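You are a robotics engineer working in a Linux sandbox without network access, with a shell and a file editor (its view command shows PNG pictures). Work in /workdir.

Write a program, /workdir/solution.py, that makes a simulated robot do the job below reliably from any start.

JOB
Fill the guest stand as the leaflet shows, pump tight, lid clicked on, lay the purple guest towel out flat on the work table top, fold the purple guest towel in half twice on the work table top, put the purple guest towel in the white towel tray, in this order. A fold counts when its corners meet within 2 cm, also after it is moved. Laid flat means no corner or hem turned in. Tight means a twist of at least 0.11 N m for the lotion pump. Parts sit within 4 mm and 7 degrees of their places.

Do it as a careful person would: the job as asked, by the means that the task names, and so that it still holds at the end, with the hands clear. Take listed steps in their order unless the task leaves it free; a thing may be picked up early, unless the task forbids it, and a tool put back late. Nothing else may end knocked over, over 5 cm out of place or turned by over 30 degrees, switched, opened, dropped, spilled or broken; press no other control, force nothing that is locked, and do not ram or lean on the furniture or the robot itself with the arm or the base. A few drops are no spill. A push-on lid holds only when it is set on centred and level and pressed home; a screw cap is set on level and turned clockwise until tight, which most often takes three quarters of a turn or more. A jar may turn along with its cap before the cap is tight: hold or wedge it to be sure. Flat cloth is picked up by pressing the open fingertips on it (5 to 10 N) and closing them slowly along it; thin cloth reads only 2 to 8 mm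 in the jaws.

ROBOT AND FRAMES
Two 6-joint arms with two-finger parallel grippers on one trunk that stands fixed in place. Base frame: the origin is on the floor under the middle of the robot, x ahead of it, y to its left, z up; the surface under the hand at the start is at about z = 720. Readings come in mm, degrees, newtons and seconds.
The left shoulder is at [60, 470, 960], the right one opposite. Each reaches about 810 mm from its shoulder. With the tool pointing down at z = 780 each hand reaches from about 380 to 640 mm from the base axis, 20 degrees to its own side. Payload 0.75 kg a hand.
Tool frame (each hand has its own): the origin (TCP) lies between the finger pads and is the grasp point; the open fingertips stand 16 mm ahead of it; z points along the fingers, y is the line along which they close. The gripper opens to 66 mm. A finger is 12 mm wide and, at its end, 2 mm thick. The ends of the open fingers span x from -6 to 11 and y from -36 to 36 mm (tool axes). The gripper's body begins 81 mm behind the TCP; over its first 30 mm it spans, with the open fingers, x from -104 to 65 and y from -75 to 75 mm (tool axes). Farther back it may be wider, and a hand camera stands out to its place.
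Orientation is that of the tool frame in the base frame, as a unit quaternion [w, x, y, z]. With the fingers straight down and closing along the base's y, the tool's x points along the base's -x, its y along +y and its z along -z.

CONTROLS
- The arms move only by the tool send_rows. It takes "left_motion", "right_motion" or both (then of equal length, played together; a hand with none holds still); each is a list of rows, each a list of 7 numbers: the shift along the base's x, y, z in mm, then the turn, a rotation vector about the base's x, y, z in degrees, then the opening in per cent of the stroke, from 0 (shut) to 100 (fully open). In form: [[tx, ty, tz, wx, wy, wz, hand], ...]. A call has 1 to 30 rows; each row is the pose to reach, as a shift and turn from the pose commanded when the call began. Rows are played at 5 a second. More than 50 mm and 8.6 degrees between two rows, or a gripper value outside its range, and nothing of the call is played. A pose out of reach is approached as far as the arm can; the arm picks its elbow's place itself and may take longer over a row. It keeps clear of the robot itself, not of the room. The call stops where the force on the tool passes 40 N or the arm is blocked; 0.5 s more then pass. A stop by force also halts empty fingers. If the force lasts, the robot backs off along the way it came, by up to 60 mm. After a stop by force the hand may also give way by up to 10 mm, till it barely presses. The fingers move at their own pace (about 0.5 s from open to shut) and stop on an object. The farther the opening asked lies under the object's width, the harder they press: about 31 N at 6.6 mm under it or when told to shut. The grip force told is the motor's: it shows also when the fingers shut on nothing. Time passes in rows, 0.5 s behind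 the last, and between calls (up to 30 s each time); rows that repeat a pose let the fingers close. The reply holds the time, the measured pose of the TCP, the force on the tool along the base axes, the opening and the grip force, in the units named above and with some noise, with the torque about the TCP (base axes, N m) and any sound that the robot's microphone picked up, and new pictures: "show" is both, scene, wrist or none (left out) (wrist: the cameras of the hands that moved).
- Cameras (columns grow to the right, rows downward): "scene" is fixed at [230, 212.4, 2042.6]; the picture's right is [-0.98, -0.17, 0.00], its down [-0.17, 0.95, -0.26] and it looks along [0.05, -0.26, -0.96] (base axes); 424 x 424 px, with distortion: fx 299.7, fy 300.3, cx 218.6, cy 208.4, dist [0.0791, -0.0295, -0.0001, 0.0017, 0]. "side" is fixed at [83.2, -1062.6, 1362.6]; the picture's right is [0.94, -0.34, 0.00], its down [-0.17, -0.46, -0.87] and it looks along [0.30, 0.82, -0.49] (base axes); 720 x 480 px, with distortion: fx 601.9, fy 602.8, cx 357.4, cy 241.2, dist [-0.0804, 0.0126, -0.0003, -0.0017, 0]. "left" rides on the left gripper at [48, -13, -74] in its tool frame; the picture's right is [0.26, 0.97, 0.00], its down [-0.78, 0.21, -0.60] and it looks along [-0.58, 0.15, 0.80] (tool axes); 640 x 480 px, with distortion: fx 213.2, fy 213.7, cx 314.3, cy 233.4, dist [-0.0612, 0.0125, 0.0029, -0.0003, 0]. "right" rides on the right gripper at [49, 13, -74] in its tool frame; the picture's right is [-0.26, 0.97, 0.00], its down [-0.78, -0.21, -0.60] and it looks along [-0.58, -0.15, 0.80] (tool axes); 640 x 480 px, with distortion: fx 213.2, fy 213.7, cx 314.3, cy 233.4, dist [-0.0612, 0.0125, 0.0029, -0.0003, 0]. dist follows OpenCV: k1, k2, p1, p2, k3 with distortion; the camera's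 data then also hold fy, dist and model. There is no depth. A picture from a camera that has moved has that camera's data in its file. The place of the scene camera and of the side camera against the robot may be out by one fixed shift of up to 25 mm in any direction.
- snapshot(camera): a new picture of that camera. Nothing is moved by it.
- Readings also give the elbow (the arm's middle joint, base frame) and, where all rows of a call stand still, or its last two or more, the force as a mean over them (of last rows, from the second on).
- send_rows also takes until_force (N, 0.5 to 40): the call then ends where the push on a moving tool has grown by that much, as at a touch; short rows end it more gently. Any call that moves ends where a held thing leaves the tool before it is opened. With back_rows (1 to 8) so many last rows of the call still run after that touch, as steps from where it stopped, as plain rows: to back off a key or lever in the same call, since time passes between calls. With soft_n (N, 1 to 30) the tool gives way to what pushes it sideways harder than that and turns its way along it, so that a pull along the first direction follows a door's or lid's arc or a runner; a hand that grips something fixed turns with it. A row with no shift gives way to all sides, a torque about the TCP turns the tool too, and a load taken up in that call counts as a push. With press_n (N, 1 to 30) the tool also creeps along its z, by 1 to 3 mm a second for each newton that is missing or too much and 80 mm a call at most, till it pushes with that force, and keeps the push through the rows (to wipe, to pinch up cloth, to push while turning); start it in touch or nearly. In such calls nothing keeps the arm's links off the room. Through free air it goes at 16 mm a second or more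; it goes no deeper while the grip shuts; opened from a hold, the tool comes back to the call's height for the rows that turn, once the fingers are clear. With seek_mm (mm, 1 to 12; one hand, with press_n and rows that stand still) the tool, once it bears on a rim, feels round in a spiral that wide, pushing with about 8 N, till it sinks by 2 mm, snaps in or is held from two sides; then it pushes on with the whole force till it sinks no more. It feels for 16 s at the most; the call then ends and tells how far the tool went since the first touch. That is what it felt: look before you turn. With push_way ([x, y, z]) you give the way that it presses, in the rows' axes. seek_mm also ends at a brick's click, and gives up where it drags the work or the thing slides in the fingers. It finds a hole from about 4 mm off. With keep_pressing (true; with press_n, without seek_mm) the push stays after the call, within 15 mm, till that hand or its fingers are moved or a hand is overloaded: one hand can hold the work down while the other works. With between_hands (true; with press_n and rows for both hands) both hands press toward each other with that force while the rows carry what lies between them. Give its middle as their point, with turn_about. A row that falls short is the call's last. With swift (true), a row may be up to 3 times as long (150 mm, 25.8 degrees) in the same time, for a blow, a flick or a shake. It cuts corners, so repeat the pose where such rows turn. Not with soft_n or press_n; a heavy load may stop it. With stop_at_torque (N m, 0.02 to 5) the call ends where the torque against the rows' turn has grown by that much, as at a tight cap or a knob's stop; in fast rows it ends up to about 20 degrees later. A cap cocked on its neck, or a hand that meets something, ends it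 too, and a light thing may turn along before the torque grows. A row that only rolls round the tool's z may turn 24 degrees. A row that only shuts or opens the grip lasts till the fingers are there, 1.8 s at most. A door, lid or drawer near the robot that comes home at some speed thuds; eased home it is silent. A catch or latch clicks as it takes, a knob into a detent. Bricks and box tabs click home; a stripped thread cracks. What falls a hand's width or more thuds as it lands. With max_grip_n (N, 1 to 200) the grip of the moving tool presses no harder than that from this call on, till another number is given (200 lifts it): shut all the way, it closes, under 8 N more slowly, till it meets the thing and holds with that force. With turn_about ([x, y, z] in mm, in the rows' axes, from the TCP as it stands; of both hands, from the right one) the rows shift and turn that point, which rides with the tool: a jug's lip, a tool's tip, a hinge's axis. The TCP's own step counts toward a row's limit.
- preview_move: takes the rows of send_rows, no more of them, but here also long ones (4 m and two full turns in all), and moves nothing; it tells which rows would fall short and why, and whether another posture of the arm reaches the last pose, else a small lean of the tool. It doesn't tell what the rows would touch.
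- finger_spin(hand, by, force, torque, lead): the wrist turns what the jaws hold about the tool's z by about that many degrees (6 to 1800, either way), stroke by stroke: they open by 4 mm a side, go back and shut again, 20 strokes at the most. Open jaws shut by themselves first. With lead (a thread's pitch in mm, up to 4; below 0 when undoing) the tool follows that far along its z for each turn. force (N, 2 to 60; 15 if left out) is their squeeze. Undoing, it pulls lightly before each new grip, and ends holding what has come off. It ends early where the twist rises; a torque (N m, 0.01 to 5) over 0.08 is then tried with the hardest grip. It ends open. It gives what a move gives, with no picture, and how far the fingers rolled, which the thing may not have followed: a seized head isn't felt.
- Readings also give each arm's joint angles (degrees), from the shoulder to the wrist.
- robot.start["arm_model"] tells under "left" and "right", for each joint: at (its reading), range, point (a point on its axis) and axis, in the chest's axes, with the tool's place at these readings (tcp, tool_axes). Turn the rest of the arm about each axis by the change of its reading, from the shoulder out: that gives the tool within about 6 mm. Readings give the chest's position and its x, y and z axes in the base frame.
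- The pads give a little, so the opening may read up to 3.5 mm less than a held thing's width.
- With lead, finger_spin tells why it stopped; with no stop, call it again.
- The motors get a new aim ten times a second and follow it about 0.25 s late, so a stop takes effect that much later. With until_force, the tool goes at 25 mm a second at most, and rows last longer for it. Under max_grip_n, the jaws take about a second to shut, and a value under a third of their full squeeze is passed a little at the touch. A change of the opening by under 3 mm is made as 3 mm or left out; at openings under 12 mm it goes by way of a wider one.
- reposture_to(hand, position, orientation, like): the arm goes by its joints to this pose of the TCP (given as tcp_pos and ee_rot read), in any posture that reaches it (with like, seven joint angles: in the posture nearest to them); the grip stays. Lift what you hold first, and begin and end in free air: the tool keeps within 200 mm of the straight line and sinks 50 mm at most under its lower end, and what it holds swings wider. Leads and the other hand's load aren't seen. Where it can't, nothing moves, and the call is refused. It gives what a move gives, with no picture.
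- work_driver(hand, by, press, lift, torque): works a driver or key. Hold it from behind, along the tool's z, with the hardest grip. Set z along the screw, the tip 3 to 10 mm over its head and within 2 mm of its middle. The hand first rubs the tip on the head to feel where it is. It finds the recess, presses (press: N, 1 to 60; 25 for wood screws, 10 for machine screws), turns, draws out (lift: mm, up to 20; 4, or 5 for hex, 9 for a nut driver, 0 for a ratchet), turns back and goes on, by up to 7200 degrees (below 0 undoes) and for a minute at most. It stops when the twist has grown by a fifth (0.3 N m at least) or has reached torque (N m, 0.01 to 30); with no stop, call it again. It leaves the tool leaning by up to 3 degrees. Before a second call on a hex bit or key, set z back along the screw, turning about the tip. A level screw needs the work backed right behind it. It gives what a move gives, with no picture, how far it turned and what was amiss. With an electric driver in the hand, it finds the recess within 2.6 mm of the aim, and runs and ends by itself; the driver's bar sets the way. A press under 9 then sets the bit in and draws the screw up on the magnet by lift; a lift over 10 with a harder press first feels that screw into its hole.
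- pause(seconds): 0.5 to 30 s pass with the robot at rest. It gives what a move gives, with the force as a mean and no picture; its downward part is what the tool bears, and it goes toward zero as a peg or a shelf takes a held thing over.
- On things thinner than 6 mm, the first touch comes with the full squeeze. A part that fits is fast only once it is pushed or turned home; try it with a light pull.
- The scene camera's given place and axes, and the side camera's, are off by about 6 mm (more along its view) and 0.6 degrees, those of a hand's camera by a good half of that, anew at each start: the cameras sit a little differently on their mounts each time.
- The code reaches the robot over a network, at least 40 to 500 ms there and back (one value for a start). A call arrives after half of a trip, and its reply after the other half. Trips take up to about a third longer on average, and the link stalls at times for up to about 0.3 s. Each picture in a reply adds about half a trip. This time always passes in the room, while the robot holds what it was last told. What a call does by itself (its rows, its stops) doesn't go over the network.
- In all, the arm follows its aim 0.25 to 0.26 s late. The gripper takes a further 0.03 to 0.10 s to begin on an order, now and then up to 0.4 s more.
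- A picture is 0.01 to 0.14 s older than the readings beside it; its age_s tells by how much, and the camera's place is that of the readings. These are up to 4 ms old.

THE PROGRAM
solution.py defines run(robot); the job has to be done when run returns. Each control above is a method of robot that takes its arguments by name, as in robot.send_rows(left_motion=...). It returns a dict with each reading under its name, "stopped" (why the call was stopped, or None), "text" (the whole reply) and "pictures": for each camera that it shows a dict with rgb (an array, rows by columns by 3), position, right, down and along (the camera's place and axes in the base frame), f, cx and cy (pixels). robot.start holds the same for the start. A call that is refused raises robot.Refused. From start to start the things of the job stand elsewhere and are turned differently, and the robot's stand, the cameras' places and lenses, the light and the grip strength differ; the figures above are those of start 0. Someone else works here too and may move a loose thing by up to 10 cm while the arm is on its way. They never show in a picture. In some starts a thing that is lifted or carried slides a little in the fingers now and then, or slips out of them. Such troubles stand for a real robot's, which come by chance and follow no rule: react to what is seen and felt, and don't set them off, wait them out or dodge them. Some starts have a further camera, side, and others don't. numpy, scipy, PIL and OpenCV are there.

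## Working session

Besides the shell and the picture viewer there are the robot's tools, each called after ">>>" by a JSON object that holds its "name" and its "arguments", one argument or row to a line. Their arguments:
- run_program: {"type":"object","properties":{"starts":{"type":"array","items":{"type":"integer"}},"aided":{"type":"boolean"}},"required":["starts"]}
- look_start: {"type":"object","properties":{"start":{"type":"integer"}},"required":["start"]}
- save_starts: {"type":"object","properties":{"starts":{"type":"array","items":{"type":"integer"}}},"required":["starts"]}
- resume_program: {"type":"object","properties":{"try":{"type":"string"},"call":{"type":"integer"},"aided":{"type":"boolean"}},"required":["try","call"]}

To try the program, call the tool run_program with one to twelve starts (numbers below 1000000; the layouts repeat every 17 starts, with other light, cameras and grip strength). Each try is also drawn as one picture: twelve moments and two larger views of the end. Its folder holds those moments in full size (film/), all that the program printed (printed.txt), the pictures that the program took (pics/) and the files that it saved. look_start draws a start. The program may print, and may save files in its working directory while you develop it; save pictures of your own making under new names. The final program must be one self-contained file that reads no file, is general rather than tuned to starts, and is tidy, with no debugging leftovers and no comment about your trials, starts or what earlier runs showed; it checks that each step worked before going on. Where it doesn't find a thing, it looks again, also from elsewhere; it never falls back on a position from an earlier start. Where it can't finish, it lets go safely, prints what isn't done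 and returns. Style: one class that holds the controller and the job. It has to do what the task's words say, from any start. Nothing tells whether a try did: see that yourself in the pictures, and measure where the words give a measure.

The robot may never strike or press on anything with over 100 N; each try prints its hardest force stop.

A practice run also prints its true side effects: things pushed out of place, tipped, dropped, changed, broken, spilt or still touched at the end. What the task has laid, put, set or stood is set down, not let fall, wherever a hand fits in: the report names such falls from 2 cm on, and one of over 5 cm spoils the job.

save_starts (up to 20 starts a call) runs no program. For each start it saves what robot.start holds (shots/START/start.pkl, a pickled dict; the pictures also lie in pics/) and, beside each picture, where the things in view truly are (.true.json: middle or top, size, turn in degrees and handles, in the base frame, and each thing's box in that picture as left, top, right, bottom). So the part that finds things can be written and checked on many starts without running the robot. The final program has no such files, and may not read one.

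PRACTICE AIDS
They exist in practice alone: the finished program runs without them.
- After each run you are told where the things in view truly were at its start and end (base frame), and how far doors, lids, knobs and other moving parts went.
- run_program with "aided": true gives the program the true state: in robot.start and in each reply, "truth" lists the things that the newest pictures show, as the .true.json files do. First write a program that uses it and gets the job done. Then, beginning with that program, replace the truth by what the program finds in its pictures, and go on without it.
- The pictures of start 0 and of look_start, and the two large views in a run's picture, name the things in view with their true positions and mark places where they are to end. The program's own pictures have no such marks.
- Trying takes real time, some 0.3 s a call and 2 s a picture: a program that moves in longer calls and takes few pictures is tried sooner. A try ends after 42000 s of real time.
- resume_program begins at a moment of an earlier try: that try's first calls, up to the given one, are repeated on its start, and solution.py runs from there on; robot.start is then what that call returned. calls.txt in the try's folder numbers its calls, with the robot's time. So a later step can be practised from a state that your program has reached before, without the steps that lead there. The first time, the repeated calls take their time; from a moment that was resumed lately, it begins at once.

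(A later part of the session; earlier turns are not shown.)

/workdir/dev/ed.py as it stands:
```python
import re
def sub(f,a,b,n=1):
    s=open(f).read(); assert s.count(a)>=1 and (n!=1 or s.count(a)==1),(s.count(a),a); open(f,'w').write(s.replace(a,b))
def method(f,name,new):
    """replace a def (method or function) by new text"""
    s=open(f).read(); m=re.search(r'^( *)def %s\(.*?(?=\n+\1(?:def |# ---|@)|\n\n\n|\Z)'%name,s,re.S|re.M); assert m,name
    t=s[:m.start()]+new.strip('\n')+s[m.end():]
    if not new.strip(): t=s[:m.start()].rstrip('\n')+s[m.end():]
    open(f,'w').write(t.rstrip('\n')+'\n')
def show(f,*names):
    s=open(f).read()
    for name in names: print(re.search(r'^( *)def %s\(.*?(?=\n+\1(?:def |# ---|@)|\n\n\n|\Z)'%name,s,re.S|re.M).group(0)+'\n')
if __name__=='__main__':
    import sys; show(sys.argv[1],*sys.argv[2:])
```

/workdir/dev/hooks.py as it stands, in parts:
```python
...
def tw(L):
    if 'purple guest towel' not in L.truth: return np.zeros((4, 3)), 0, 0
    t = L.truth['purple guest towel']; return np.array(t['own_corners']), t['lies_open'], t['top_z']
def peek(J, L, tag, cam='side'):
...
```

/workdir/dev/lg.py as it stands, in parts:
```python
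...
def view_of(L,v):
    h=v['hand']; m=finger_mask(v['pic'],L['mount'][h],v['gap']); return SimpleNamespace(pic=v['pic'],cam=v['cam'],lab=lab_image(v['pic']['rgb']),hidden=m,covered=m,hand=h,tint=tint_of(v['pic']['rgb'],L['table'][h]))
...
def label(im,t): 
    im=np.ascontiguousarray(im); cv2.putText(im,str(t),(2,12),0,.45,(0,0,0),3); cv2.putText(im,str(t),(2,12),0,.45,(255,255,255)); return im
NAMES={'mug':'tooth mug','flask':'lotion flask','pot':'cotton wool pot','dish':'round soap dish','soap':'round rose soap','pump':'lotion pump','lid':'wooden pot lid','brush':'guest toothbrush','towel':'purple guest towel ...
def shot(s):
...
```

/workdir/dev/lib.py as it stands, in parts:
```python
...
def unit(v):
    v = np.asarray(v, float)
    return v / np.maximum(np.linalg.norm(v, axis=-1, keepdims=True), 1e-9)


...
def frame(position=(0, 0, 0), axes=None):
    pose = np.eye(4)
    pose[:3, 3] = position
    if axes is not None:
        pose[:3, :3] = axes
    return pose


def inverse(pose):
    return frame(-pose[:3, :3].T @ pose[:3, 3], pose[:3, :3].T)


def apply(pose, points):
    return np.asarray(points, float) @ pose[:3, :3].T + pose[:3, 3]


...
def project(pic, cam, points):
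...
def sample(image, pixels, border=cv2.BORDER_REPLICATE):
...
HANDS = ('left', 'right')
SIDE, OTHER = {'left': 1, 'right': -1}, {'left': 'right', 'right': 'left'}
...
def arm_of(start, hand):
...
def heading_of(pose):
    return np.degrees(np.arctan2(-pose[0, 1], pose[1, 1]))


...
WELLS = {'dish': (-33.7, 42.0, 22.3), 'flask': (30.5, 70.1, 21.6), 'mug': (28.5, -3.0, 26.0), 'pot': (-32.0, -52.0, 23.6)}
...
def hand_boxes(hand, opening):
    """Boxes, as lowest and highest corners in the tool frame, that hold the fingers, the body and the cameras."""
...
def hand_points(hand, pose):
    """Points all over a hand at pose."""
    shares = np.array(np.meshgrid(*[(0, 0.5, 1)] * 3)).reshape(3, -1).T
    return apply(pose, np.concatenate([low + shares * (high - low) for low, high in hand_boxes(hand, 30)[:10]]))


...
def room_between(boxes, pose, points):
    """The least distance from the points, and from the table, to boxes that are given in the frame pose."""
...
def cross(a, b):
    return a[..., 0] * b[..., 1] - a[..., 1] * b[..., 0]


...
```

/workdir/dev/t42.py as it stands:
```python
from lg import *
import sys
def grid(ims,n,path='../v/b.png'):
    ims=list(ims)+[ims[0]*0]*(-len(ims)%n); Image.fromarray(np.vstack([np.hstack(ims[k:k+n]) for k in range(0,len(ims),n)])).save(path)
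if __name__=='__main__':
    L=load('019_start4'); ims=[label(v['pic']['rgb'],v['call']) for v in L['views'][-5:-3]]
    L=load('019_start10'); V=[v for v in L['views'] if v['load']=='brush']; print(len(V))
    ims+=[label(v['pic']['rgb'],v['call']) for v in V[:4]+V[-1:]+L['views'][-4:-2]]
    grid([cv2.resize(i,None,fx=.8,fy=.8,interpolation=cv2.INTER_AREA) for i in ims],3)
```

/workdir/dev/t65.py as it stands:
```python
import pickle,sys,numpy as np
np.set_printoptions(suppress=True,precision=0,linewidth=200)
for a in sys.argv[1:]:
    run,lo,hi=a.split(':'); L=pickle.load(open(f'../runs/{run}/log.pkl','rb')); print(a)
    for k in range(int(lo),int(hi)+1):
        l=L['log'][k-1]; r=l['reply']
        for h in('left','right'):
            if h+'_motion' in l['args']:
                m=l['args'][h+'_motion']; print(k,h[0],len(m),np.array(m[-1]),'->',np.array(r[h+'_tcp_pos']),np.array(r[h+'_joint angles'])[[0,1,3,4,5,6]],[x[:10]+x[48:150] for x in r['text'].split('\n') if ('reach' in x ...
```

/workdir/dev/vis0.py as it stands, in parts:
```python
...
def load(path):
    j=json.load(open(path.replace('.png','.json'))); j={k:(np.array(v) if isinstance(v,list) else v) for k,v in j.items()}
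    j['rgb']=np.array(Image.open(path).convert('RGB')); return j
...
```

View /workdir/v/b.png

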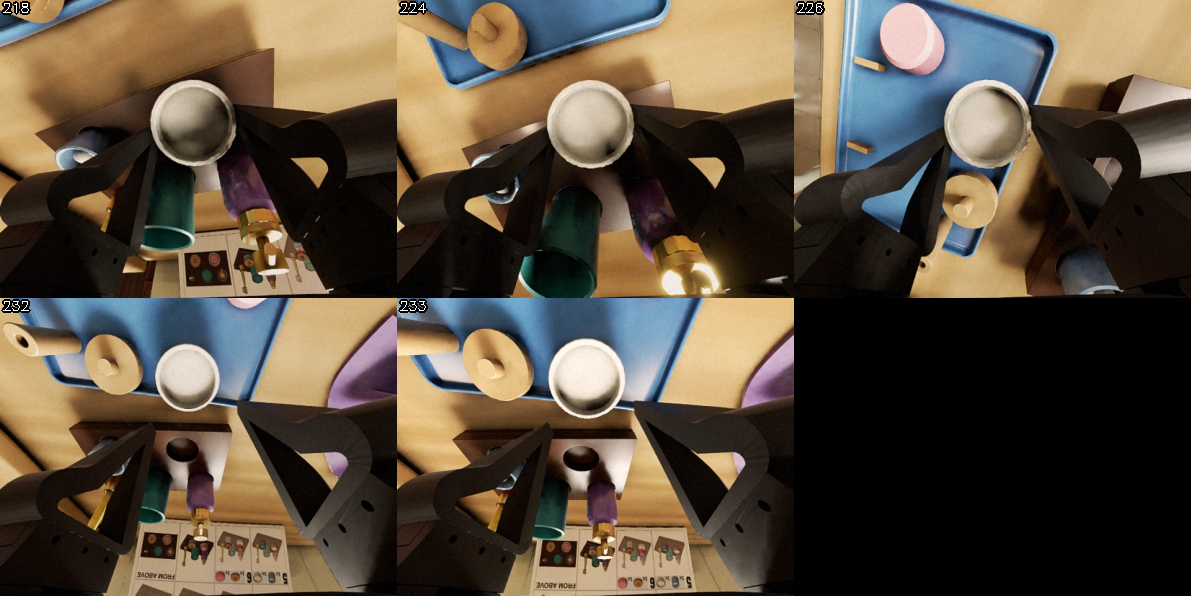

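```bash
cd /workdir/dev; cat > t74.py <<'E'
from lib import *
import pickle,glob,sys
np.set_printoptions(suppress=True,precision=1,linewidth=200)
def rd(r):
    w,x,y,z=r['right_ee_rot']; return frame(r['right_tcp_pos'],Rotation.from_quat([x,y,z,w]).as_matrix())
rows={}
for d in sorted(glob.glob('../runs/%s_*'%sys.argv[1])):
    L=pickle.load(open(d+'/log.pkl','rb')); log=L['log']; V=L['views']
    for i,v in enumerate(V):
        n=v['load']
        if n not in('dish','pot','flask','mug'): continue
        w=WELLS[n]; P=apply(v['boards']['stand'],[w[0],w[1],24]); f=(v['pose']@v['in_hand'])[:3,3]
        c=v['call']
        if np.linalg.norm((f-P)[:2])>3 or not 1<(f-P)[2]<10 or log[c]['reply']['pictures']: continue
        if V[i-1]['load']==n and V[i-1]['call']<c-1 and np.linalg.norm(((V[i-1]['pose']@v['in_hand'])[:3,3]-P)[:2])<4 and abs(log[c-1]['args']['right_motion'][-1][4])>5: continue
        k=c-1
        while 'right_ee_rot' not in log[k]['reply']: k-=1
        E=v['pose']@inverse(rd(log[k]['reply'])); corr=inverse(rd(log[k]['reply']))@v['pose']
        out=unit(np.r_[P[:2]-[60,-470],0]); R=np.array([out,np.cross([0,0,1],out),[0,0,1]])
        hook=np.linalg.norm(log[c]['args']['right_motion'][-1][3:6])>5
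        F=[R@((rd(log[j]['reply'])@corr@v['in_hand'])[:3,3]-P) for j in range(c,c+(3 if hook else 1))]
        ok=V[i+1+hook]['load'] is None
        rows.setdefault(n,[]).append('%s %s h%d %s %s %s'%(d[-2:],'hook' if hook else 'str ',heading_of(v['pose']),' '.join(str(x) for x in F),'IN' if ok else '--',R@((rd(log[c+len(F)]['reply'])@corr@v['in_hand'])[:3,3]-P) if ok else ''))
for n in sys.argv[2:]: print(n); print('\n'.join(rows[n]))
E
python t74.py 052 dish pot flask mug
```

```text
dish
17 hook h0 [ 2.9 -3.5 -3.5] [-1.5 -3.4 -4.8] [-2.9 -0.2 -8.1] IN [ -0.4   0.  -12.7]
19 hook h-9 [ 1.8  0.4 -4.7] [-0.4  0.6 -5.9] [-1.6  0.4 -7.4] IN [ -0.8  -0.2 -14.1]
22 hook h0 [ 4.7 -1.4 -1.6] [-0.5 -0.8 -4.4] [-1.6 -0.6 -9. ] IN [  0.4  -0.6 -12.8]
27 hook h0 [ 5.1 -1.3 -4.9] [ 1.1 -1.4 -6.2] [-1.9  0.3 -6.5] -- 
27 hook h0 [ 8.4  0.1 -1.8] [ 2.3 -0.1 -1.8] [ 4.1  1.3 -0.7] -- 
27 hook h0 [ 7.  -1.9 -2.5] [ 1.3 -0.8 -6. ] [-0.7 -0.9 -8.2] IN [  0.5  -1.6 -14.6]
29 hook h-10 [ 3.2 -0.2 -4.7] [-0.4  0.8 -5.7] [-1.4 -0.6 -6.4] IN [ -0.   -0.4 -14.5]
33 hook h0 [ 4.3  2.2 -2.5] [-0.9  2.4 -5.1] [-1.7 -0.3 -7.2] IN [ -0.    0.7 -14.1]
pot
17 str  h40 [-0.6 -0.2 -8.9] IN [  0.4  -0.9 -14.1]
22 hook h40 [11.4  4.7  1.7] [12.2  5.9  0.7] [ 5.5  7.9 -2.7] -- 
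22 hook h39 [11.4  2.4 -0.8] [8.3 4.1 1.2] [ 5.   5.4 -1.6] -- 
22 hook h40 [10.   3.7 -0.2] [10.3  6.9  0.1] [ 2.8  7.6 -3.5] -- 
22 hook h39 [10.9  1.7 -1.1] [10.   3.3  0.2] [ 1.8  1.5 -6.7] IN [  0.7   2.1 -14.4]
27 str  h50 [ -0.5   0.3 -11.7] IN [  1.2   0.4 -14.2]
29 str  h39 [ 2.4  2.2 -2.3] -- 
29 hook h40 [6.3 6.  0.9] [6.2 6.3 0.9] [ 3.2  1.6 -2.8] -- 
29 hook h40 [ 6.5  5.1 -2.4] [ 4.9  5.7 -1.6] [ 0.7  1.2 -7. ] IN [  0.5   1.3 -12.7]
33 str  h50 [5.4 0.2 0.1] -- 
33 hook h49 [ 4.   3.8 -1.4] [-0.8  4.2 -2.8] [-2.1  0.3 -8.3] IN [  0.1   1.4 -13.5]
flask
17 str  h50 [-0.7 -0.  -8.8] IN [  0.1  -0.4 -12.5]
19 str  h49 [-1.4  0.1 -8. ] IN [ -1.1   0.1 -13.5]
21 hook h60 [ 2.1 -0.2  0.1] [-1.  -0.6 -0.1] [-2.2 -0.5 -7.1] IN [ -1.9  -0.2 -12.7]
22 str  h60 [-1.5  0.2 -9.8] IN [ -1.3   0.2 -13.7]
23 str  h60 [4.3 0.3 0.5] -- 
23 hook h59 [ 2.5  1.3 -2.6] [-1.5  0.6 -2.3] [-3.1  0.2 -7.3] IN [ -3.2   0.3 -13.2]
32 hook h59 [ 4.3 -0.4 -1.3] [-0.2  0.8 -3.5] [-1.5 -0.5 -8.6] IN [ -0.    0.2 -13.3]
mug
17 str  h0 [-1.2  0.  -8.1] IN [ -0.4  -0.3 -12.9]
19 str  h0 [-0.8  0.4 -9.5] IN [  0.7   0.9 -13.2]
22 str  h0 [ 0.6  0.2 -8.4] IN [  0.6  -0.6 -13.3]
23 str  h0 [-0.1  0.8 -7.5] IN [  0.7   0.3 -12.8]
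29 str  h0 [-0.7 -0.1 -8.8] IN [  0.7   0.1 -13. ]
32 str  h0 [ 0.5  0.5 -8.5] IN [  1.4  -0.4 -13. ]
```

```bash
cd /workdir/dev; awk '/== stand the pot/{f=1} /== stand the dish/{f=0} f' ../runs/052_start22/log.txt | cut -c1-110 | uniq -w 40 | awk 'NR<3 || /lowered|aligned|seated|==|check/ {print p; print} {p=$0}' | uniq | head -24; sed -i "s/,\[x\[:10\]/,np.array(r[h+'_force']),[x[:10]/" t65.py; n=$(grep -o "== stand the pot in its well ([0-9]*" ../runs/052_start22/log.txt | grep -o "[0-9]*$"); python t65.py 052_start22:$((n+7)):$((n+24)) | cut -c1-160
```

```text
== stand the pot in its well (241) 479.1
    load 1 0.72 [ 8.4 -0.2 33.1] [-0.8 -3. ]
    load 1 0.72 [ 8.1 -0.2 33.3] [-0.5 -0.4]
  aligned 5 [2.7 2.  1.1]
  lowered 5.2748150993721765 [ 1.9  1.4 11.3] [-3.8, 1.2, 4.2]
    load 1 0.71 [10.6  0.1 32.3] [ 0.2 -0.4]
  aligned 3 [-0.6  0.9 -1.4]
    load 23 0.47 [10.9  0.2 31.9] [ 0.6 -1. ]
  lowered 7.676017782471035 [ 4.6  8.4 13.7] [2.6, 3.0, 6.2]
    load 1 0.65 [10.   0.  32.3] [-0.2 -0.2]
  aligned 3 [ 0.   0.  -1.4]
    load 23 0.57 [ 9.6 -0.1 32.5] [-0.6 -1.1]
  lowered 5.467052882202438 [ 7.9  5.3 11.5] [-1.5, 3.5, 6.5]
    load 1 0.69 [10.  -0.  32.2] [-0.4 -0.1]
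  aligned 2 [0.8 0.8 0.5]
    load 23 0.57 [ 9.8  0.  32.2] [ 0.3 -1.1]
  lowered 7.393689057564188 [ 1.7  7.8 13.4] [1.0, 3.6, 7.8]
    load 1 0.62 [ 9.8  0.  32.2] [-0.4  0.3]
  aligned 1 [-0.1 -1.1  0. ]
    load 23 0.59 [ 9.4 -0.  32.3] [0.7 0.1]
  lowered 0.08170349536328558 [5.2 0.6 6.1] [3.3, -0.2, -1.6]
  seated [ 3.   0.9 -1.2] [4.5, -0.9, -2.1]
check pot [-0.1  1.3 -0.6] 0.72 TRUE pot [-33. -51.  10.] tilt 0 yaw 39.0
052_start22:248:265
248 r 5 [  1.  -2. -12.  -1.   0.  -0.  52.] -> [ 434. -440.  784.] [ -2.  20. 124.  30.  27. -67.] [-4.  0. -1.] 
249 r 3 [-1.  2. -2. -1.  0.  0. 52.] -> [ 430. -437.  779.] [ -2.  21. 124.  28.  27. -66.] [-1.  0. -2.] 
250 r 3 [-3. -0.  1. -0. -0. -0. 52.] -> [ 429. -437.  781.] [ -2.  20. 125.  29.  26. -66.] [-1.  0. -2.] 
251 r 3 [-1. -1.  0. -0.  0. -0. 52.] -> [ 428. -438.  783.] [ -2.  20. 125.  28.  26. -65.] [-2.  0. -1.] 
252 r 3 [-1. -1. -0.  0. -0. -0. 52.] -> [ 429. -439.  783.] [ -2.  20. 125.  28.  26. -66.] [ 2. -0. -2.] 
253 r 3 [-1. -1. -0. -0.  0. -0. 52.] -> [ 428. -440.  782.] [ -2.  20. 125.  28.  26. -65.] [ 2.  0. -1.] 
254 r 6 [ -0.  -0. -13.   0.   0.  -0.  52.] -> [ 428. -440.  775.] [ -2.  21. 126.  29.  25. -66.] [-4.  1.  4.] 
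255 r 5 [ 1.  1. 15.  0. -1.  0. 52.] -> [ 431. -440.  786.] [ -2.  20. 125.  28.  26. -65.] [ 2.  1. -2.] 
256 r 4 [-2.  1.  0.  5. -6.  0. 52.] -> [ 427. -440.  785.] [ -5.  19. 130.  51.  23. -89.] [-1. -0. -1.] 
257 r 2 [ 0. -1. -1. -1. -0. -0. 52.] -> [ 428. -440.  785.] [ -4.  19. 130.  50.  22. -89.] [ 1. -0. -1.] 
258 r 3 [-3. -0.  1.  0. -0. -0. 52.] -> [ 424. -440.  785.] [ -5.  19. 130.  51.  22. -90.] [ 2.  0. -2.] 
259 r 7 [  4.   4.  -7.   2. -10.   0.  52.] -> [ 430. -437.  781.] [  -6.   20.  136.   95.   20. -136.] [-0.  0.  1.] 
260 r 7 [-4. -1. -3. -0. -0. -0. 52.] -> [ 430. -435.  780.] [  -6.   20.  136.   99.   21. -140.] [ 7. -0. -1.] 
261 r 9 [ 1. -4. -5. -2. 11. -0. 52.] -> [ 430. -433.  776.] [ -3.  21. 129.  53.  22. -91.] [3. 3. 6.] 
262 r 4 [ 5.  8. 14.  1. -1.  0. 52.] -> [ 429. -432.  784.] [ -3.  20. 129.  50.  23. -88.] [ 2. -2. -2.] 
263 r 4 [-3. -7. -1. -1. -0. -1. 52.] -> [ 425. -440.  784.] [ -4.  19. 130.  49.  21. -86.] [-3. -0. -1.] 
264 r 2 [-1. -2.  1. -0.  0.  0. 52.] -> [ 423. -440.  783.] [ -4.  19. 130.  47.  22. -86.] [ 0. -0. -3.] 
265 r 2 [-0. -0.  1.  0. -0.  0. 52.] -> [ 423. -441.  784.] [ -4.  19. 130.  48.  22. -86.] [-0. -0. -2.] 
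```

```bash
cd /workdir/dev; python ed.py core.py hand_boxes hand_points room_between surface_of 2>/dev/null || python ed.py things.py hand_boxes hand_points room_between surface_of; cat > t75.py <<'E'
from lib import *
import pickle,glob,sys
np.set_printoptions(suppress=True,precision=0,linewidth=200)
seen=set()
for d in sorted(glob.glob('../runs/0[2-9]*')):
    try: L=pickle.load(open(d+'/log.pkl','rb'))
    except: continue
    if 'arm_model' not in L['start']: continue
    A={h:arm_of(L['start'],h) for h in HANDS}; last=-9
    for k,l in enumerate(L['log']):
        r=l['reply']
        if 'other arm' in r['text']:
            if k-last>3:
                P={}
                for h in HANDS:
                    w,x,y,z=r[h+'_ee_rot']; P[h]=frame(r[h+'_tcp_pos'],Rotation.from_quat([x,y,z,w]).as_matrix())
                ax={h:np.r_[np.linspace(apply(P[h],[0,0,-110]),apply(P[h],[0,0,-206]),8),np.linspace(apply(P[h],[0,0,-206]),r[h+'_elbow'],20)] for h in HANDS}
                print(d[8:],k+1,'force' if 'hand on' in r['text'] else 'meet',[h[0] for h in HANDS if h+'_motion' in l['args']],[(P[h][:3,3].round().tolist(),round(heading_of(P[h]))) for h in HANDS],'hh %.0f'%room_between(hand_boxes('right',40),P['right'],hand_points('left',P['left'])),
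                  'hand-axis',[(round(room_between(hand_boxes(h,40),P[h],ax[OTHER[h]][:8])),round(room_between(hand_boxes(h,40),P[h],ax[OTHER[h]][8:]))) for h in HANDS],'axax %.0f'%np.linalg.norm(ax['left'][:,None]-ax['right'],axis=2).min())
            last=k
print(apply(inverse(A['left']['tool']),A['left']['points']))
E
python t75.py
```

```text
def hand_boxes(hand, opening):
    """Boxes, as lowest and highest corners in the tool frame, that hold the fingers, the body and the cameras."""
    side = 1 if hand == 'right' else -1
    boxes = [((-32, -76, -112), (32, 76, -79)), ((-106, -25, -140), (0, 25, -79)), ((-40, -40, -220), (40, 40, -112)),
             ((25, 13 * side - 17, -110), (67, 13 * side + 17, -60))]
    for back, front, inner, outer, low, high in ((-6, 11, 0, 4.5, 8, 16), (-9, 12, 0, 8.5, 0, 8), (-14, 16, 1.5, 17, -20, 0),
                                                 (-23, 22, 3.5, 27, -45, -20), (-27, 27, 6, 29, -66, -45), (-27, 27, 0, 42, -80, -66)):
        boxes += [((back, opening / 2 + inner, low), (front, opening / 2 + outer, high)),
                  ((back, -opening / 2 - outer, low), (front, -opening / 2 - inner, high))]
    return np.array(boxes, float)

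def hand_points(hand, pose):
    """Points all over a hand at pose."""
    shares = np.array(np.meshgrid(*[(0, 0.5, 1)] * 3)).reshape(3, -1).T
    return apply(pose, np.concatenate([low + shares * (high - low) for low, high in hand_boxes(hand, 30)[:10]]))

def room_between(boxes, pose, points):
    """The least distance from the points, and from the table, to boxes that are given in the frame pose."""
    local = apply(inverse(pose), points)[:, None]
    beyond = np.maximum(boxes[:, 0] - local, local - boxes[:, 1])
    distance = np.linalg.norm(beyond.clip(0), axis=2) + beyond.max(2).clip(None, 0)
    lowest = (boxes[:4] * pose[2, :3]).min(1).sum(1).min() + pose[2, 3]
    return min(distance.min(), lowest - TABLE)


def surface_of(cylinders):
    """Points on upright cylinders (x, y, radius, foot, top)."""
    rings = [ring((x, y, z), radius, 16)[:, 0] for x, y, radius, foot, top in cylinders
             for z in np.linspace(foot, top, int(2 + (top - foot) / 12))]
    return np.concatenate(rings + [ring((x, y, top), radius / 2, 6)[:, 0] for x, y, radius, _, top in cylinders])

023_start0 27 meet ['l'] [([436.0, 113.0, 843.0], 30), ([378.0, 29.0, 753.0], -12)] hh -10 hand-axis [(36, 39), (59, 88)] axax 111
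023_start0 31 meet ['l'] [([430.0, 119.0, 766.0], 26), ([383.0, 16.0, 744.0], -13)] hh -8 hand-axis [(39, 58), (33, 58)] axax 108
028_start0 2 meet ['l'] [([323.0, 106.0, 1040.0], -92), ([238.0, 55.0, 974.0], -5)] hh -9 hand-axis [(52, 72), (39, 102)] axax 139
040_start0 93 meet ['l'] [([343.0, 50.0, 858.0], 4), ([390.0, -34.0, 1004.0], -2)] hh -6 hand-axis [(58, 140), (23, 23)] axax 104
041_start16 48 meet ['l', 'r'] [([292.0, 118.0, 758.0], -93), ([297.0, -106.0, 774.0], 93)] hh -4 hand-axis [(100, 100), (99, 110)] axax 200
044_start13 107 meet ['r'] [([266.0, -68.0, 763.0], 0), ([539.0, -46.0, 741.0], 177)] hh 30 hand-axis [(81, 57), (42, 42)] axax 136
052_start17 265 force ['l'] [([475.0, 105.0, 844.0], -93), ([410.0, -5.0, 848.0], 33)] hh -10 hand-axis [(70, 122), (51, 73)] axax 161
052_start19 302 meet ['r'] [([373.0, -27.0, 756.0], -20), ([563.0, -96.0, 752.0], -13)] hh 1 hand-axis [(45, 46), (59, 59)] axax 137
052_start19 499 meet ['r'] [([276.0, -8.0, 758.0], 3), ([465.0, -14.0, 741.0], 10)] hh -4 hand-axis [(39, 48), (59, 59)] axax 118
052_start19 597 meet ['r'] [([504.0, 22.0, 759.0], 8), ([266.0, -26.0, 886.0], 40)] hh 31 hand-axis [(48, 48), (44, 13)] axax 125
[[ 230.  470.   33.]
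 [ 230.  470.  -15.]
 [ 132.  269. -223.]
 [  44.   90. -207.]
 [  -0.    0. -200.]
 [   0.    0.  -95.]]
```

```bash
cd /workdir/dev; cat > t76.py <<'E'
# top-down mosaics at 'seen' calls: run:call,call ...
from lg import *
from t42 import grid
import sys,os
X0,X1,Y0,Y1=eval(os.environ.get('B','190,640,-400,200')); R=float(os.environ.get('R',1.6))
G=np.stack(np.meshgrid(np.arange(X1,X0,-R),np.arange(Y1,Y0,-R),indexing='ij'),-1); P=np.dstack([G,np.full(G.shape[:2],float(os.environ.get('Z',724)))])
ims=[]
for a in sys.argv[1:]:
    run,cs=a.split(':'); L=load(run)
    for c in map(int,cs.split(',')):
        V=[v for v in L['views'] if c-int(os.environ.get('K',3))<=v['call']<=c]; acc=np.zeros((*G.shape[:2],3)); W=np.zeros(G.shape[:2])+1e-9
        if len(V)>1 and 'K' not in os.environ: V=[v for v in V if v['cam'][2,3]>950] or V
        for v in V:
            w=view_of(L,v); px=project(w.pic,w.cam,P); s=unit(w.cam[:3,3]-P)[...,2]**12*(sample(1-w.hidden,px,cv2.BORDER_CONSTANT)>0); acc+=s[...,None]*sample(w.pic['rgb'],px); W+=s
        im=(acc/W[...,None]).astype(np.uint8)
        t=V[-1]['truth'].get('purple guest towel')
        if t and 'N' not in os.environ:
            for k,p in enumerate(t['own_corners']): cv2.putText(im,str(k),(int((Y1-p[1])/R)-3,int((X1-p[0])/R)+4),0,.4,(255,255,0))
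        ims.append(label(im,'%s:%d %s'%(run[9:],c,t and t['lies_open'])))
    del L
grid(ims,int(os.environ.get('W',4)))
E
python t76.py 052_start29:327,358,386,423,456,483,517,566 052_start33:348,377,406,436,467 052_start22:374,403,432
```

```text
(no output)
```

View /workdir/v/b.png

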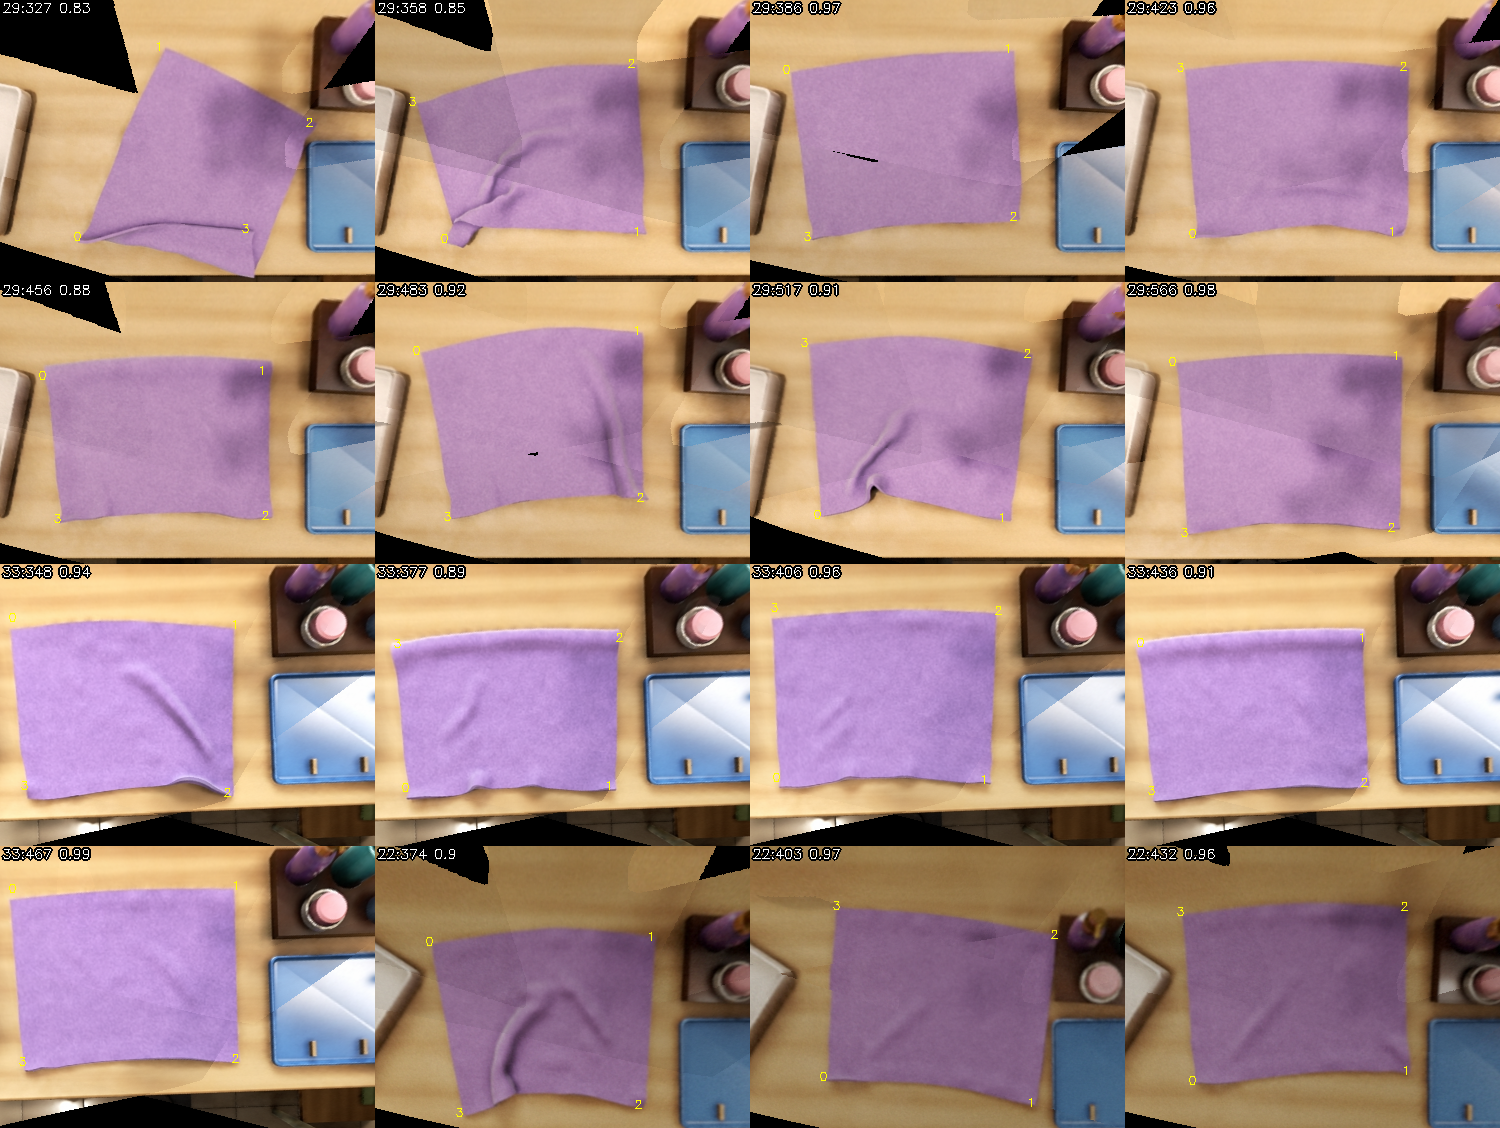

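```bash
cd /workdir/dev; sed -n '/^seen 467/,/^seen 493/p' ../runs/052_start33/log.txt | cut -c1-190;  sed -n '/^seen 566/,/^seen 591/p' ../runs/052_start29/log.txt | cut -c1-190; sed -n '/^seen 704/,/^seen 730/p' ../runs/052_start33/log.txt | cut -c1-190 | grep -v "pressed\|outl"; sed -n '/^seen 432/,/^seen 456/p' ../runs/052_start22/log.txt | cut -c1-190| grep -v "pressed\|outl"; sed -n '/^seen 379/,/^seen 403/p' ../runs/052_start19/log.txt | cut -c1-190| grep -v "pressed\|outl"
```

```text
seen 467 (467) [[572, 182, 723], [577, -177, 723], [300, -175, 723], [296, 165, 726]] 0.99 728.0 gap 63.9 63.9
  sides [357.8 276.  341.5 276.1]
  pressed left -82 4 [ 0.9 -0.1  2.8] [1.2, -0.9, 10.3]
  closed 3.7
  pressed right 90 8 [4.  1.4 1.3] [2.4, 1.9, 14.3]
  STOP 479 stopped in row 6 (right hand): the held thing left the tool; the commanded pose is now the measured one ['stopped in row 6 (right hand): the held thing left the tool; the commande
  closed 4.3
top [[309.0, 171.0], [321.0, -188.0]] 483 (483) [[474, 177, 819], [479, -169, 817], [342, -188, 723], [312, 168, 725]] 0.6 827.0 gap 3.4 4.3
top [[313.0, 170.0], [327.0, -187.0]] 485 (485) [[385, 159, 789], [404, -179, 790], [339, -189, 723], [314, 166, 726]] 0.48 799.0 gap 3.4 4.3
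down 487 (487) [[335, 162, 734], [357, -182, 737], [331, -188, 723], [304, 164, 725]] 0.44 746.0 gap 3.4 4.3
outline 0.49 [([273, -177], 96, 2), ([428, -193], 85, 4), ([413, 171], 84, 5), ([276, 136], 121, 4)]
seen 493 (493) [[289, 146, 728], [276, -170, 730], [330, -188, 723], [304, 164, 723]] 0.51 746.0 gap 65.7 63.5
seen 566 (566) [[513, 126, 724], [523, -233, 723], [248, -224, 732], [240, 106, 728]] 0.98 732.0 gap 66.0 64.1
  sides [361.3 272.6 335.8 275. ]
  pressed left -82 0 [1.4 0.6 3.9] [-2.5, 1.6, 12.8]
  closed 4.1
  pressed right 89 0 [-3.3 -0.4  0.8] [-1.5, -0.4, 12.1]
  closed 3.8
top [[256.0, 123.0], [266.0, -250.0]] 581 (581) [[418, 106, 830], [438, -220, 831], [279, -241, 731], [258, 115, 727]] 0.7 846.0 gap 4.1 3.8
top [[256.0, 123.0], [270.0, -247.0]] 583 (583) [[335, 100, 801], [355, -226, 808], [278, -241, 732], [258, 115, 727]] 0.51 823.0 gap 4.1 3.8
down 585 (585) [[279, 103, 741], [290, -240, 752], [277, -241, 732], [255, 110, 729]] 0.47 767.0 gap 4.3 3.8
outline 0.49 [([246, -250], 89, 5), ([390, -250], 79, 8), ([378, 112], 83, 3), ([254, 103], 95, 2)]
seen 591 (591) [[258, 106, 737], [248, -239, 736], [275, -241, 723], [254, 112, 728]] 0.51 743.0 gap 66.0 65.5
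seen 704 (704) [[275, 153, 735], [308, -177, 736], [576, -175, 723], [543, 182, 724]] 0.97 736.0 gap 66.0 63.9
  sides [358.4 268.4 339.9 273.2]
  closed 1.2
  closed 3.7
top [[280.0, 157.0], [320.0, -197.0]] 720 (720) [[284, 157, 727], [339, -189, 735], [481, -162, 818], [451, 161, 828]] 0.67 828.0 gap 1.2 3.7
top [[282.0, 158.0], [325.0, -195.0]] 722 (722) [[284, 157, 727], [339, -189, 735], [399, -172, 788], [357, 147, 796]] 0.51 796.0 gap 1.2 3.7
down 724 (724) [[285, 156, 723], [333, -188, 735], [351, -179, 735], [303, 146, 737]] 0.51 752.0 gap 1.2 3.7
seen 730 (730) [[287, 158, 724], [330, -193, 730], [319, -185, 744], [297, 155, 734]] 0.51 744.0 gap 66.0 63.9
seen 432 (432) [[265, 94, 728], [281, -249, 726], [544, -246, 726], [535, 113, 723]] 0.96 734.0 gap 65.9 65.6
  sides [361.2 269.6 345.3 266.3]
  closed 2.7
  closed 3.2
top [[272.0, 107.0], [305.0, -250.0]] 446 (446) [[280, 105, 723], [313, -250, 723], [462, -230, 818], [437, 100, 817]] 0.63 829.0 gap 2.6 3.2
top [[274.0, 105.0], [308.0, -252.0]] 448 (448) [[278, 105, 724], [313, -250, 723], [384, -230, 791], [349, 100, 787]] 0.51 800.0 gap 2.6 3.0
down 450 (450) [[272, 101, 723], [312, -252, 723], [333, -237, 734], [300, 96, 735]] 0.49 751.0 gap 2.6 3.2
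seen 456 (456) [[275, 103, 723], [312, -251, 723], [308, -243, 733], [276, 98, 743]] 0.5 743.0 gap 65.6 64.0
seen 379 (379) [[513, 66, 723], [533, -292, 723], [256, -301, 730], [238, 43, 726]] 1.0 731.0 gap 64.1 66.1
  sides [360.1 273.6 351.  277.1]
  closed 3.6
  closed 1.3
top [[258.0, 49.0], [277.0, -301.0]] 393 (393) [[422, 37, 821], [447, -298, 826], [279, -303, 730], [272, 52, 726]] 0.67 826.0 gap 3.6 1.3
top [[265.0, 51.0], [279.0, -297.0]] 395 (395) [[341, 43, 792], [354, -297, 799], [279, -303, 730], [272, 52, 726]] 0.52 799.0 gap 3.6 1.3
down 397 (397) [[292, 42, 738], [303, -302, 745], [285, -303, 735], [262, 47, 729]] 0.5 748.0 gap 3.6 1.3
seen 403 (403) [[263, 48, 741], [283, -300, 733], [280, -303, 727], [260, 48, 728]] 0.51 742.0 gap 64.1 66.1
```

```bash
cd /workdir/dev; cat > t77.py <<'E'
# wrist pictures: run:calls ... (crop around the fingers)
from t42 import *
import os
ims=[]; sc=float(os.environ.get('S',.7)); cams=os.environ.get('CAM','left,right').split(','); a,b,c,d=eval(os.environ.get('CR','20,400,90,550'))
for x in sys.argv[1:]:
    run,cs=x.split(':'); L=load(run)
    for k in map(int,cs.split(',')):
        for cam,p in L['log'][k-1]['reply']['pictures'].items():
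            if cam in cams: ims.append(label(cv2.resize(p['rgb'][a:b,c:d],None,fx=sc,fy=sc,interpolation=cv2.INTER_AREA),f'{run[9:]}:{k} {cam}'))
    del L
print(len(ims)); grid(ims,int(os.environ.get('W',4)))
E
python t77.py 052_start33:484,486,489 052_start29:582,584,587; python t65.py 052_start33:484:491 | cut -c1-150
```

```text
12
052_start33:484:491
484 l 12 [-89. -17. -32.   0.   0.   2.   0.] -> [388. 147. 804.] [ 45.  34.  91.  -2.  56. -37.] [ 3. -4.  0.] 
484 r 12 [-77.  -8. -31.   1.   0.   3.   0.] -> [ 405. -159.  806.] [ 44.  34.  91.  -4.  55. -50.] [ 4.  4. -2.] 
486 l 9 [-50.  -1. -54.   0.   0.  -0.   0.] -> [338. 149. 748.] [ 50.  36. 101.  -2.  44. -32.] [-1.  1. -0.] 
486 r 9 [-49.  -2. -55.   0.   1.   1.   0.] -> [ 356. -162.  752.] [ 48.  35. 101.  -5.  44. -46.] [1. 1. 0.] 
488 l 7 [-12.  -2.   3.  -0.  -0.  -0.  48.] -> [327. 146. 754.] [ 51.  34. 103.  -2.  43. -31.] [1. 0. 1.] 
488 r 7 [-12.   0.   0.   0.  -0.  -0.  48.] -> [ 342. -163.  753.] [ 49.  34. 104.  -5.  42. -44.] [-2. -1. -1.] 
489 l 13 [-21.  -0.  82.  -0.  -0.   0.  48.] -> [306. 147. 835.] [ 54.  22. 105.  -2.  53. -29.] [ 1. -1. -1.] 
489 r 13 [-20.  -1.  81.   0.  -1.  -0.  48.] -> [ 323. -162.  833.] [ 51.  22. 106.  -4.  52. -43.] [-1. -1. -2.] 
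490 l 15 [ 27. 218. 163.  -2.  -0.  79. 100.] -> [ 332.  360. 1001.] [ 23. -11. 114.  -1.  77.  18.] [-1. -0.  0.] 
491 r 16 [ 68. 118. 166.   6.  -2. -95. 100.] -> [394. -43. 996.] [ 53.  43.  37.  -4. 100.  51.] [-6. -8. -4.] 
```

View /workdir/v/b.png

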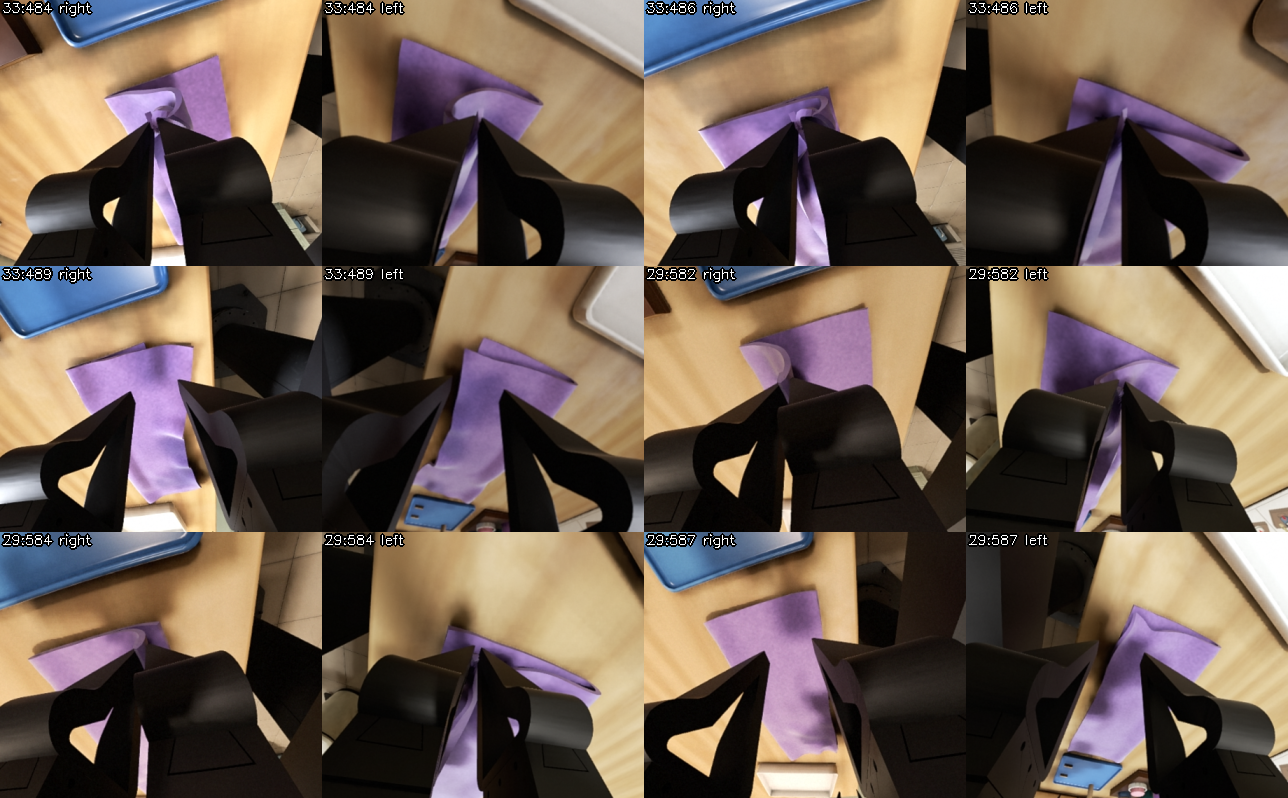

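```bash
cd /workdir/dev; python t65.py 052_start33:476:482 052_start29:576:580| cut -c1-150; python - <<'E'
import pickle,numpy as np
L=pickle.load(open('../runs/052_start33/log.pkl','rb'))
for k in (480,481): print(k,np.array(L['log'][k-1]['args']['right_motion'])[:,[0,2]].round().astype(int).tolist())
E
S=.62 W=5 python t77.py 052_start33:473,477,479,482 052_start29:578,580 052_start19:392
```

```text
052_start33:476:482
476 r 9 [  44.   87. -154.    5.   -0.   41.  100.] -> [ 562. -162.  809.] [ 31.  57.  46.   3.  74. -63.] [-7. -4. -0.] 
477 r 7 [  5.   4. -60.   0.  -0.   0.  61.] -> [ 566. -159.  747.] [ 31.  64.  44.   3.  68. -64.] [-9. -6.  2.] 
478 r 11 [ -5.  -3. -27.   0.  -1.   0.  61.] -> [ 568. -158.  737.] [ 30.  63.  48.   3.  62. -64.] [ 2.  2. 14.] 
479 r 10 [0. 0. 0. 0. 0. 0. 0.] -> [ 568. -156.  737.] [ 31.  63.  48.   3.  62. -64.] [-3. -2.  4.] ['stopped inft the tool; the commanded pose is no
480 r 6 [-0. -0. 20. -0. -0. -0.  0.] -> [ 565. -157.  753.] [ 31.  61.  49.   3.  64. -64.] [-6. -2. -1.] 
481 l 11 [-66.  -1.  56.   5.   2.   0.   0.] -> [496. 163. 817.] [ 36.  46.  66.  -2.  69. -49.] [ 4. -2. -1.] 
481 r 11 [-66.   5.  63.  -9.   2.  -1.   0.] -> [ 503. -150.  820.] [ 37.  48.  62.  -4.  70. -54.] [ 1.  0. -2.] 
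482 l 7 [-20.   1.  14.   0.   0.  -0.   0.] -> [477. 164. 834.] [ 37.  41.  72.  -2.  68. -48.] [-1.  2. -0.] 
482 r 7 [-22.  -0.  12.  -0.   0.   0.   0.] -> [ 480. -152.  832.] [ 39.  43.  68.  -4.  69. -52.] [-5. -3. -2.] 
052_start29:576:580
576 r 10 [ -8.  -4. -23.  -0.   0.   0.  61.] -> [ 510. -221.  739.] [ 30.  51.  73.  -2.  58. -57.] [-2. -0. 12.] 
577 r 10 [0. 0. 0. 0. 0. 0. 0.] -> [ 511. -218.  739.] [ 30.  51.  73.  -2.  58. -57.] [-3. -0.  7.] 
578 r 6 [ 7.  7. 34.  1. -1.  1.  0.] -> [ 512. -218.  760.] [ 30.  49.  72.  -1.  60. -58.] [-3. -2. -2.] 
579 l 11 [-65.  -2.  54.   1.   2.   0.   0.] -> [440. 105. 818.] [ 45.  46.  66.  -3.  71. -38.] [ 3. -3.  1.] 
579 r 11 [-59.   3.  66.  -1.   1.   1.   0.] -> [ 459. -211.  830.] [ 34.  34.  84.  -2.  63. -54.] [ 4.  4. -0.] 
580 l 8 [-19.   0.  13.  -0.   0.   0.   0.] -> [423. 105. 833.] [ 46.  42.  70.  -3.  70. -37.] [-1.  0.  1.] 
580 r 8 [-20.   0.  16.   0.  -1.  -0.   0.] -> [ 438. -210.  848.] [ 35.  30.  89.  -2.  62. -53.] [ 0.  0. -1.] 
480 [[1, 13], [0, 17], [0, 23], [0, 28], [0, 30], [0, 20]]
481 [[1, -9], [7, -7], [-1, 21], [-12, 29], [-24, 38], [-35, 46], [-45, 55], [-56, 63], [-63, 68], [-67, 71], [-66, 63]]
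8
```

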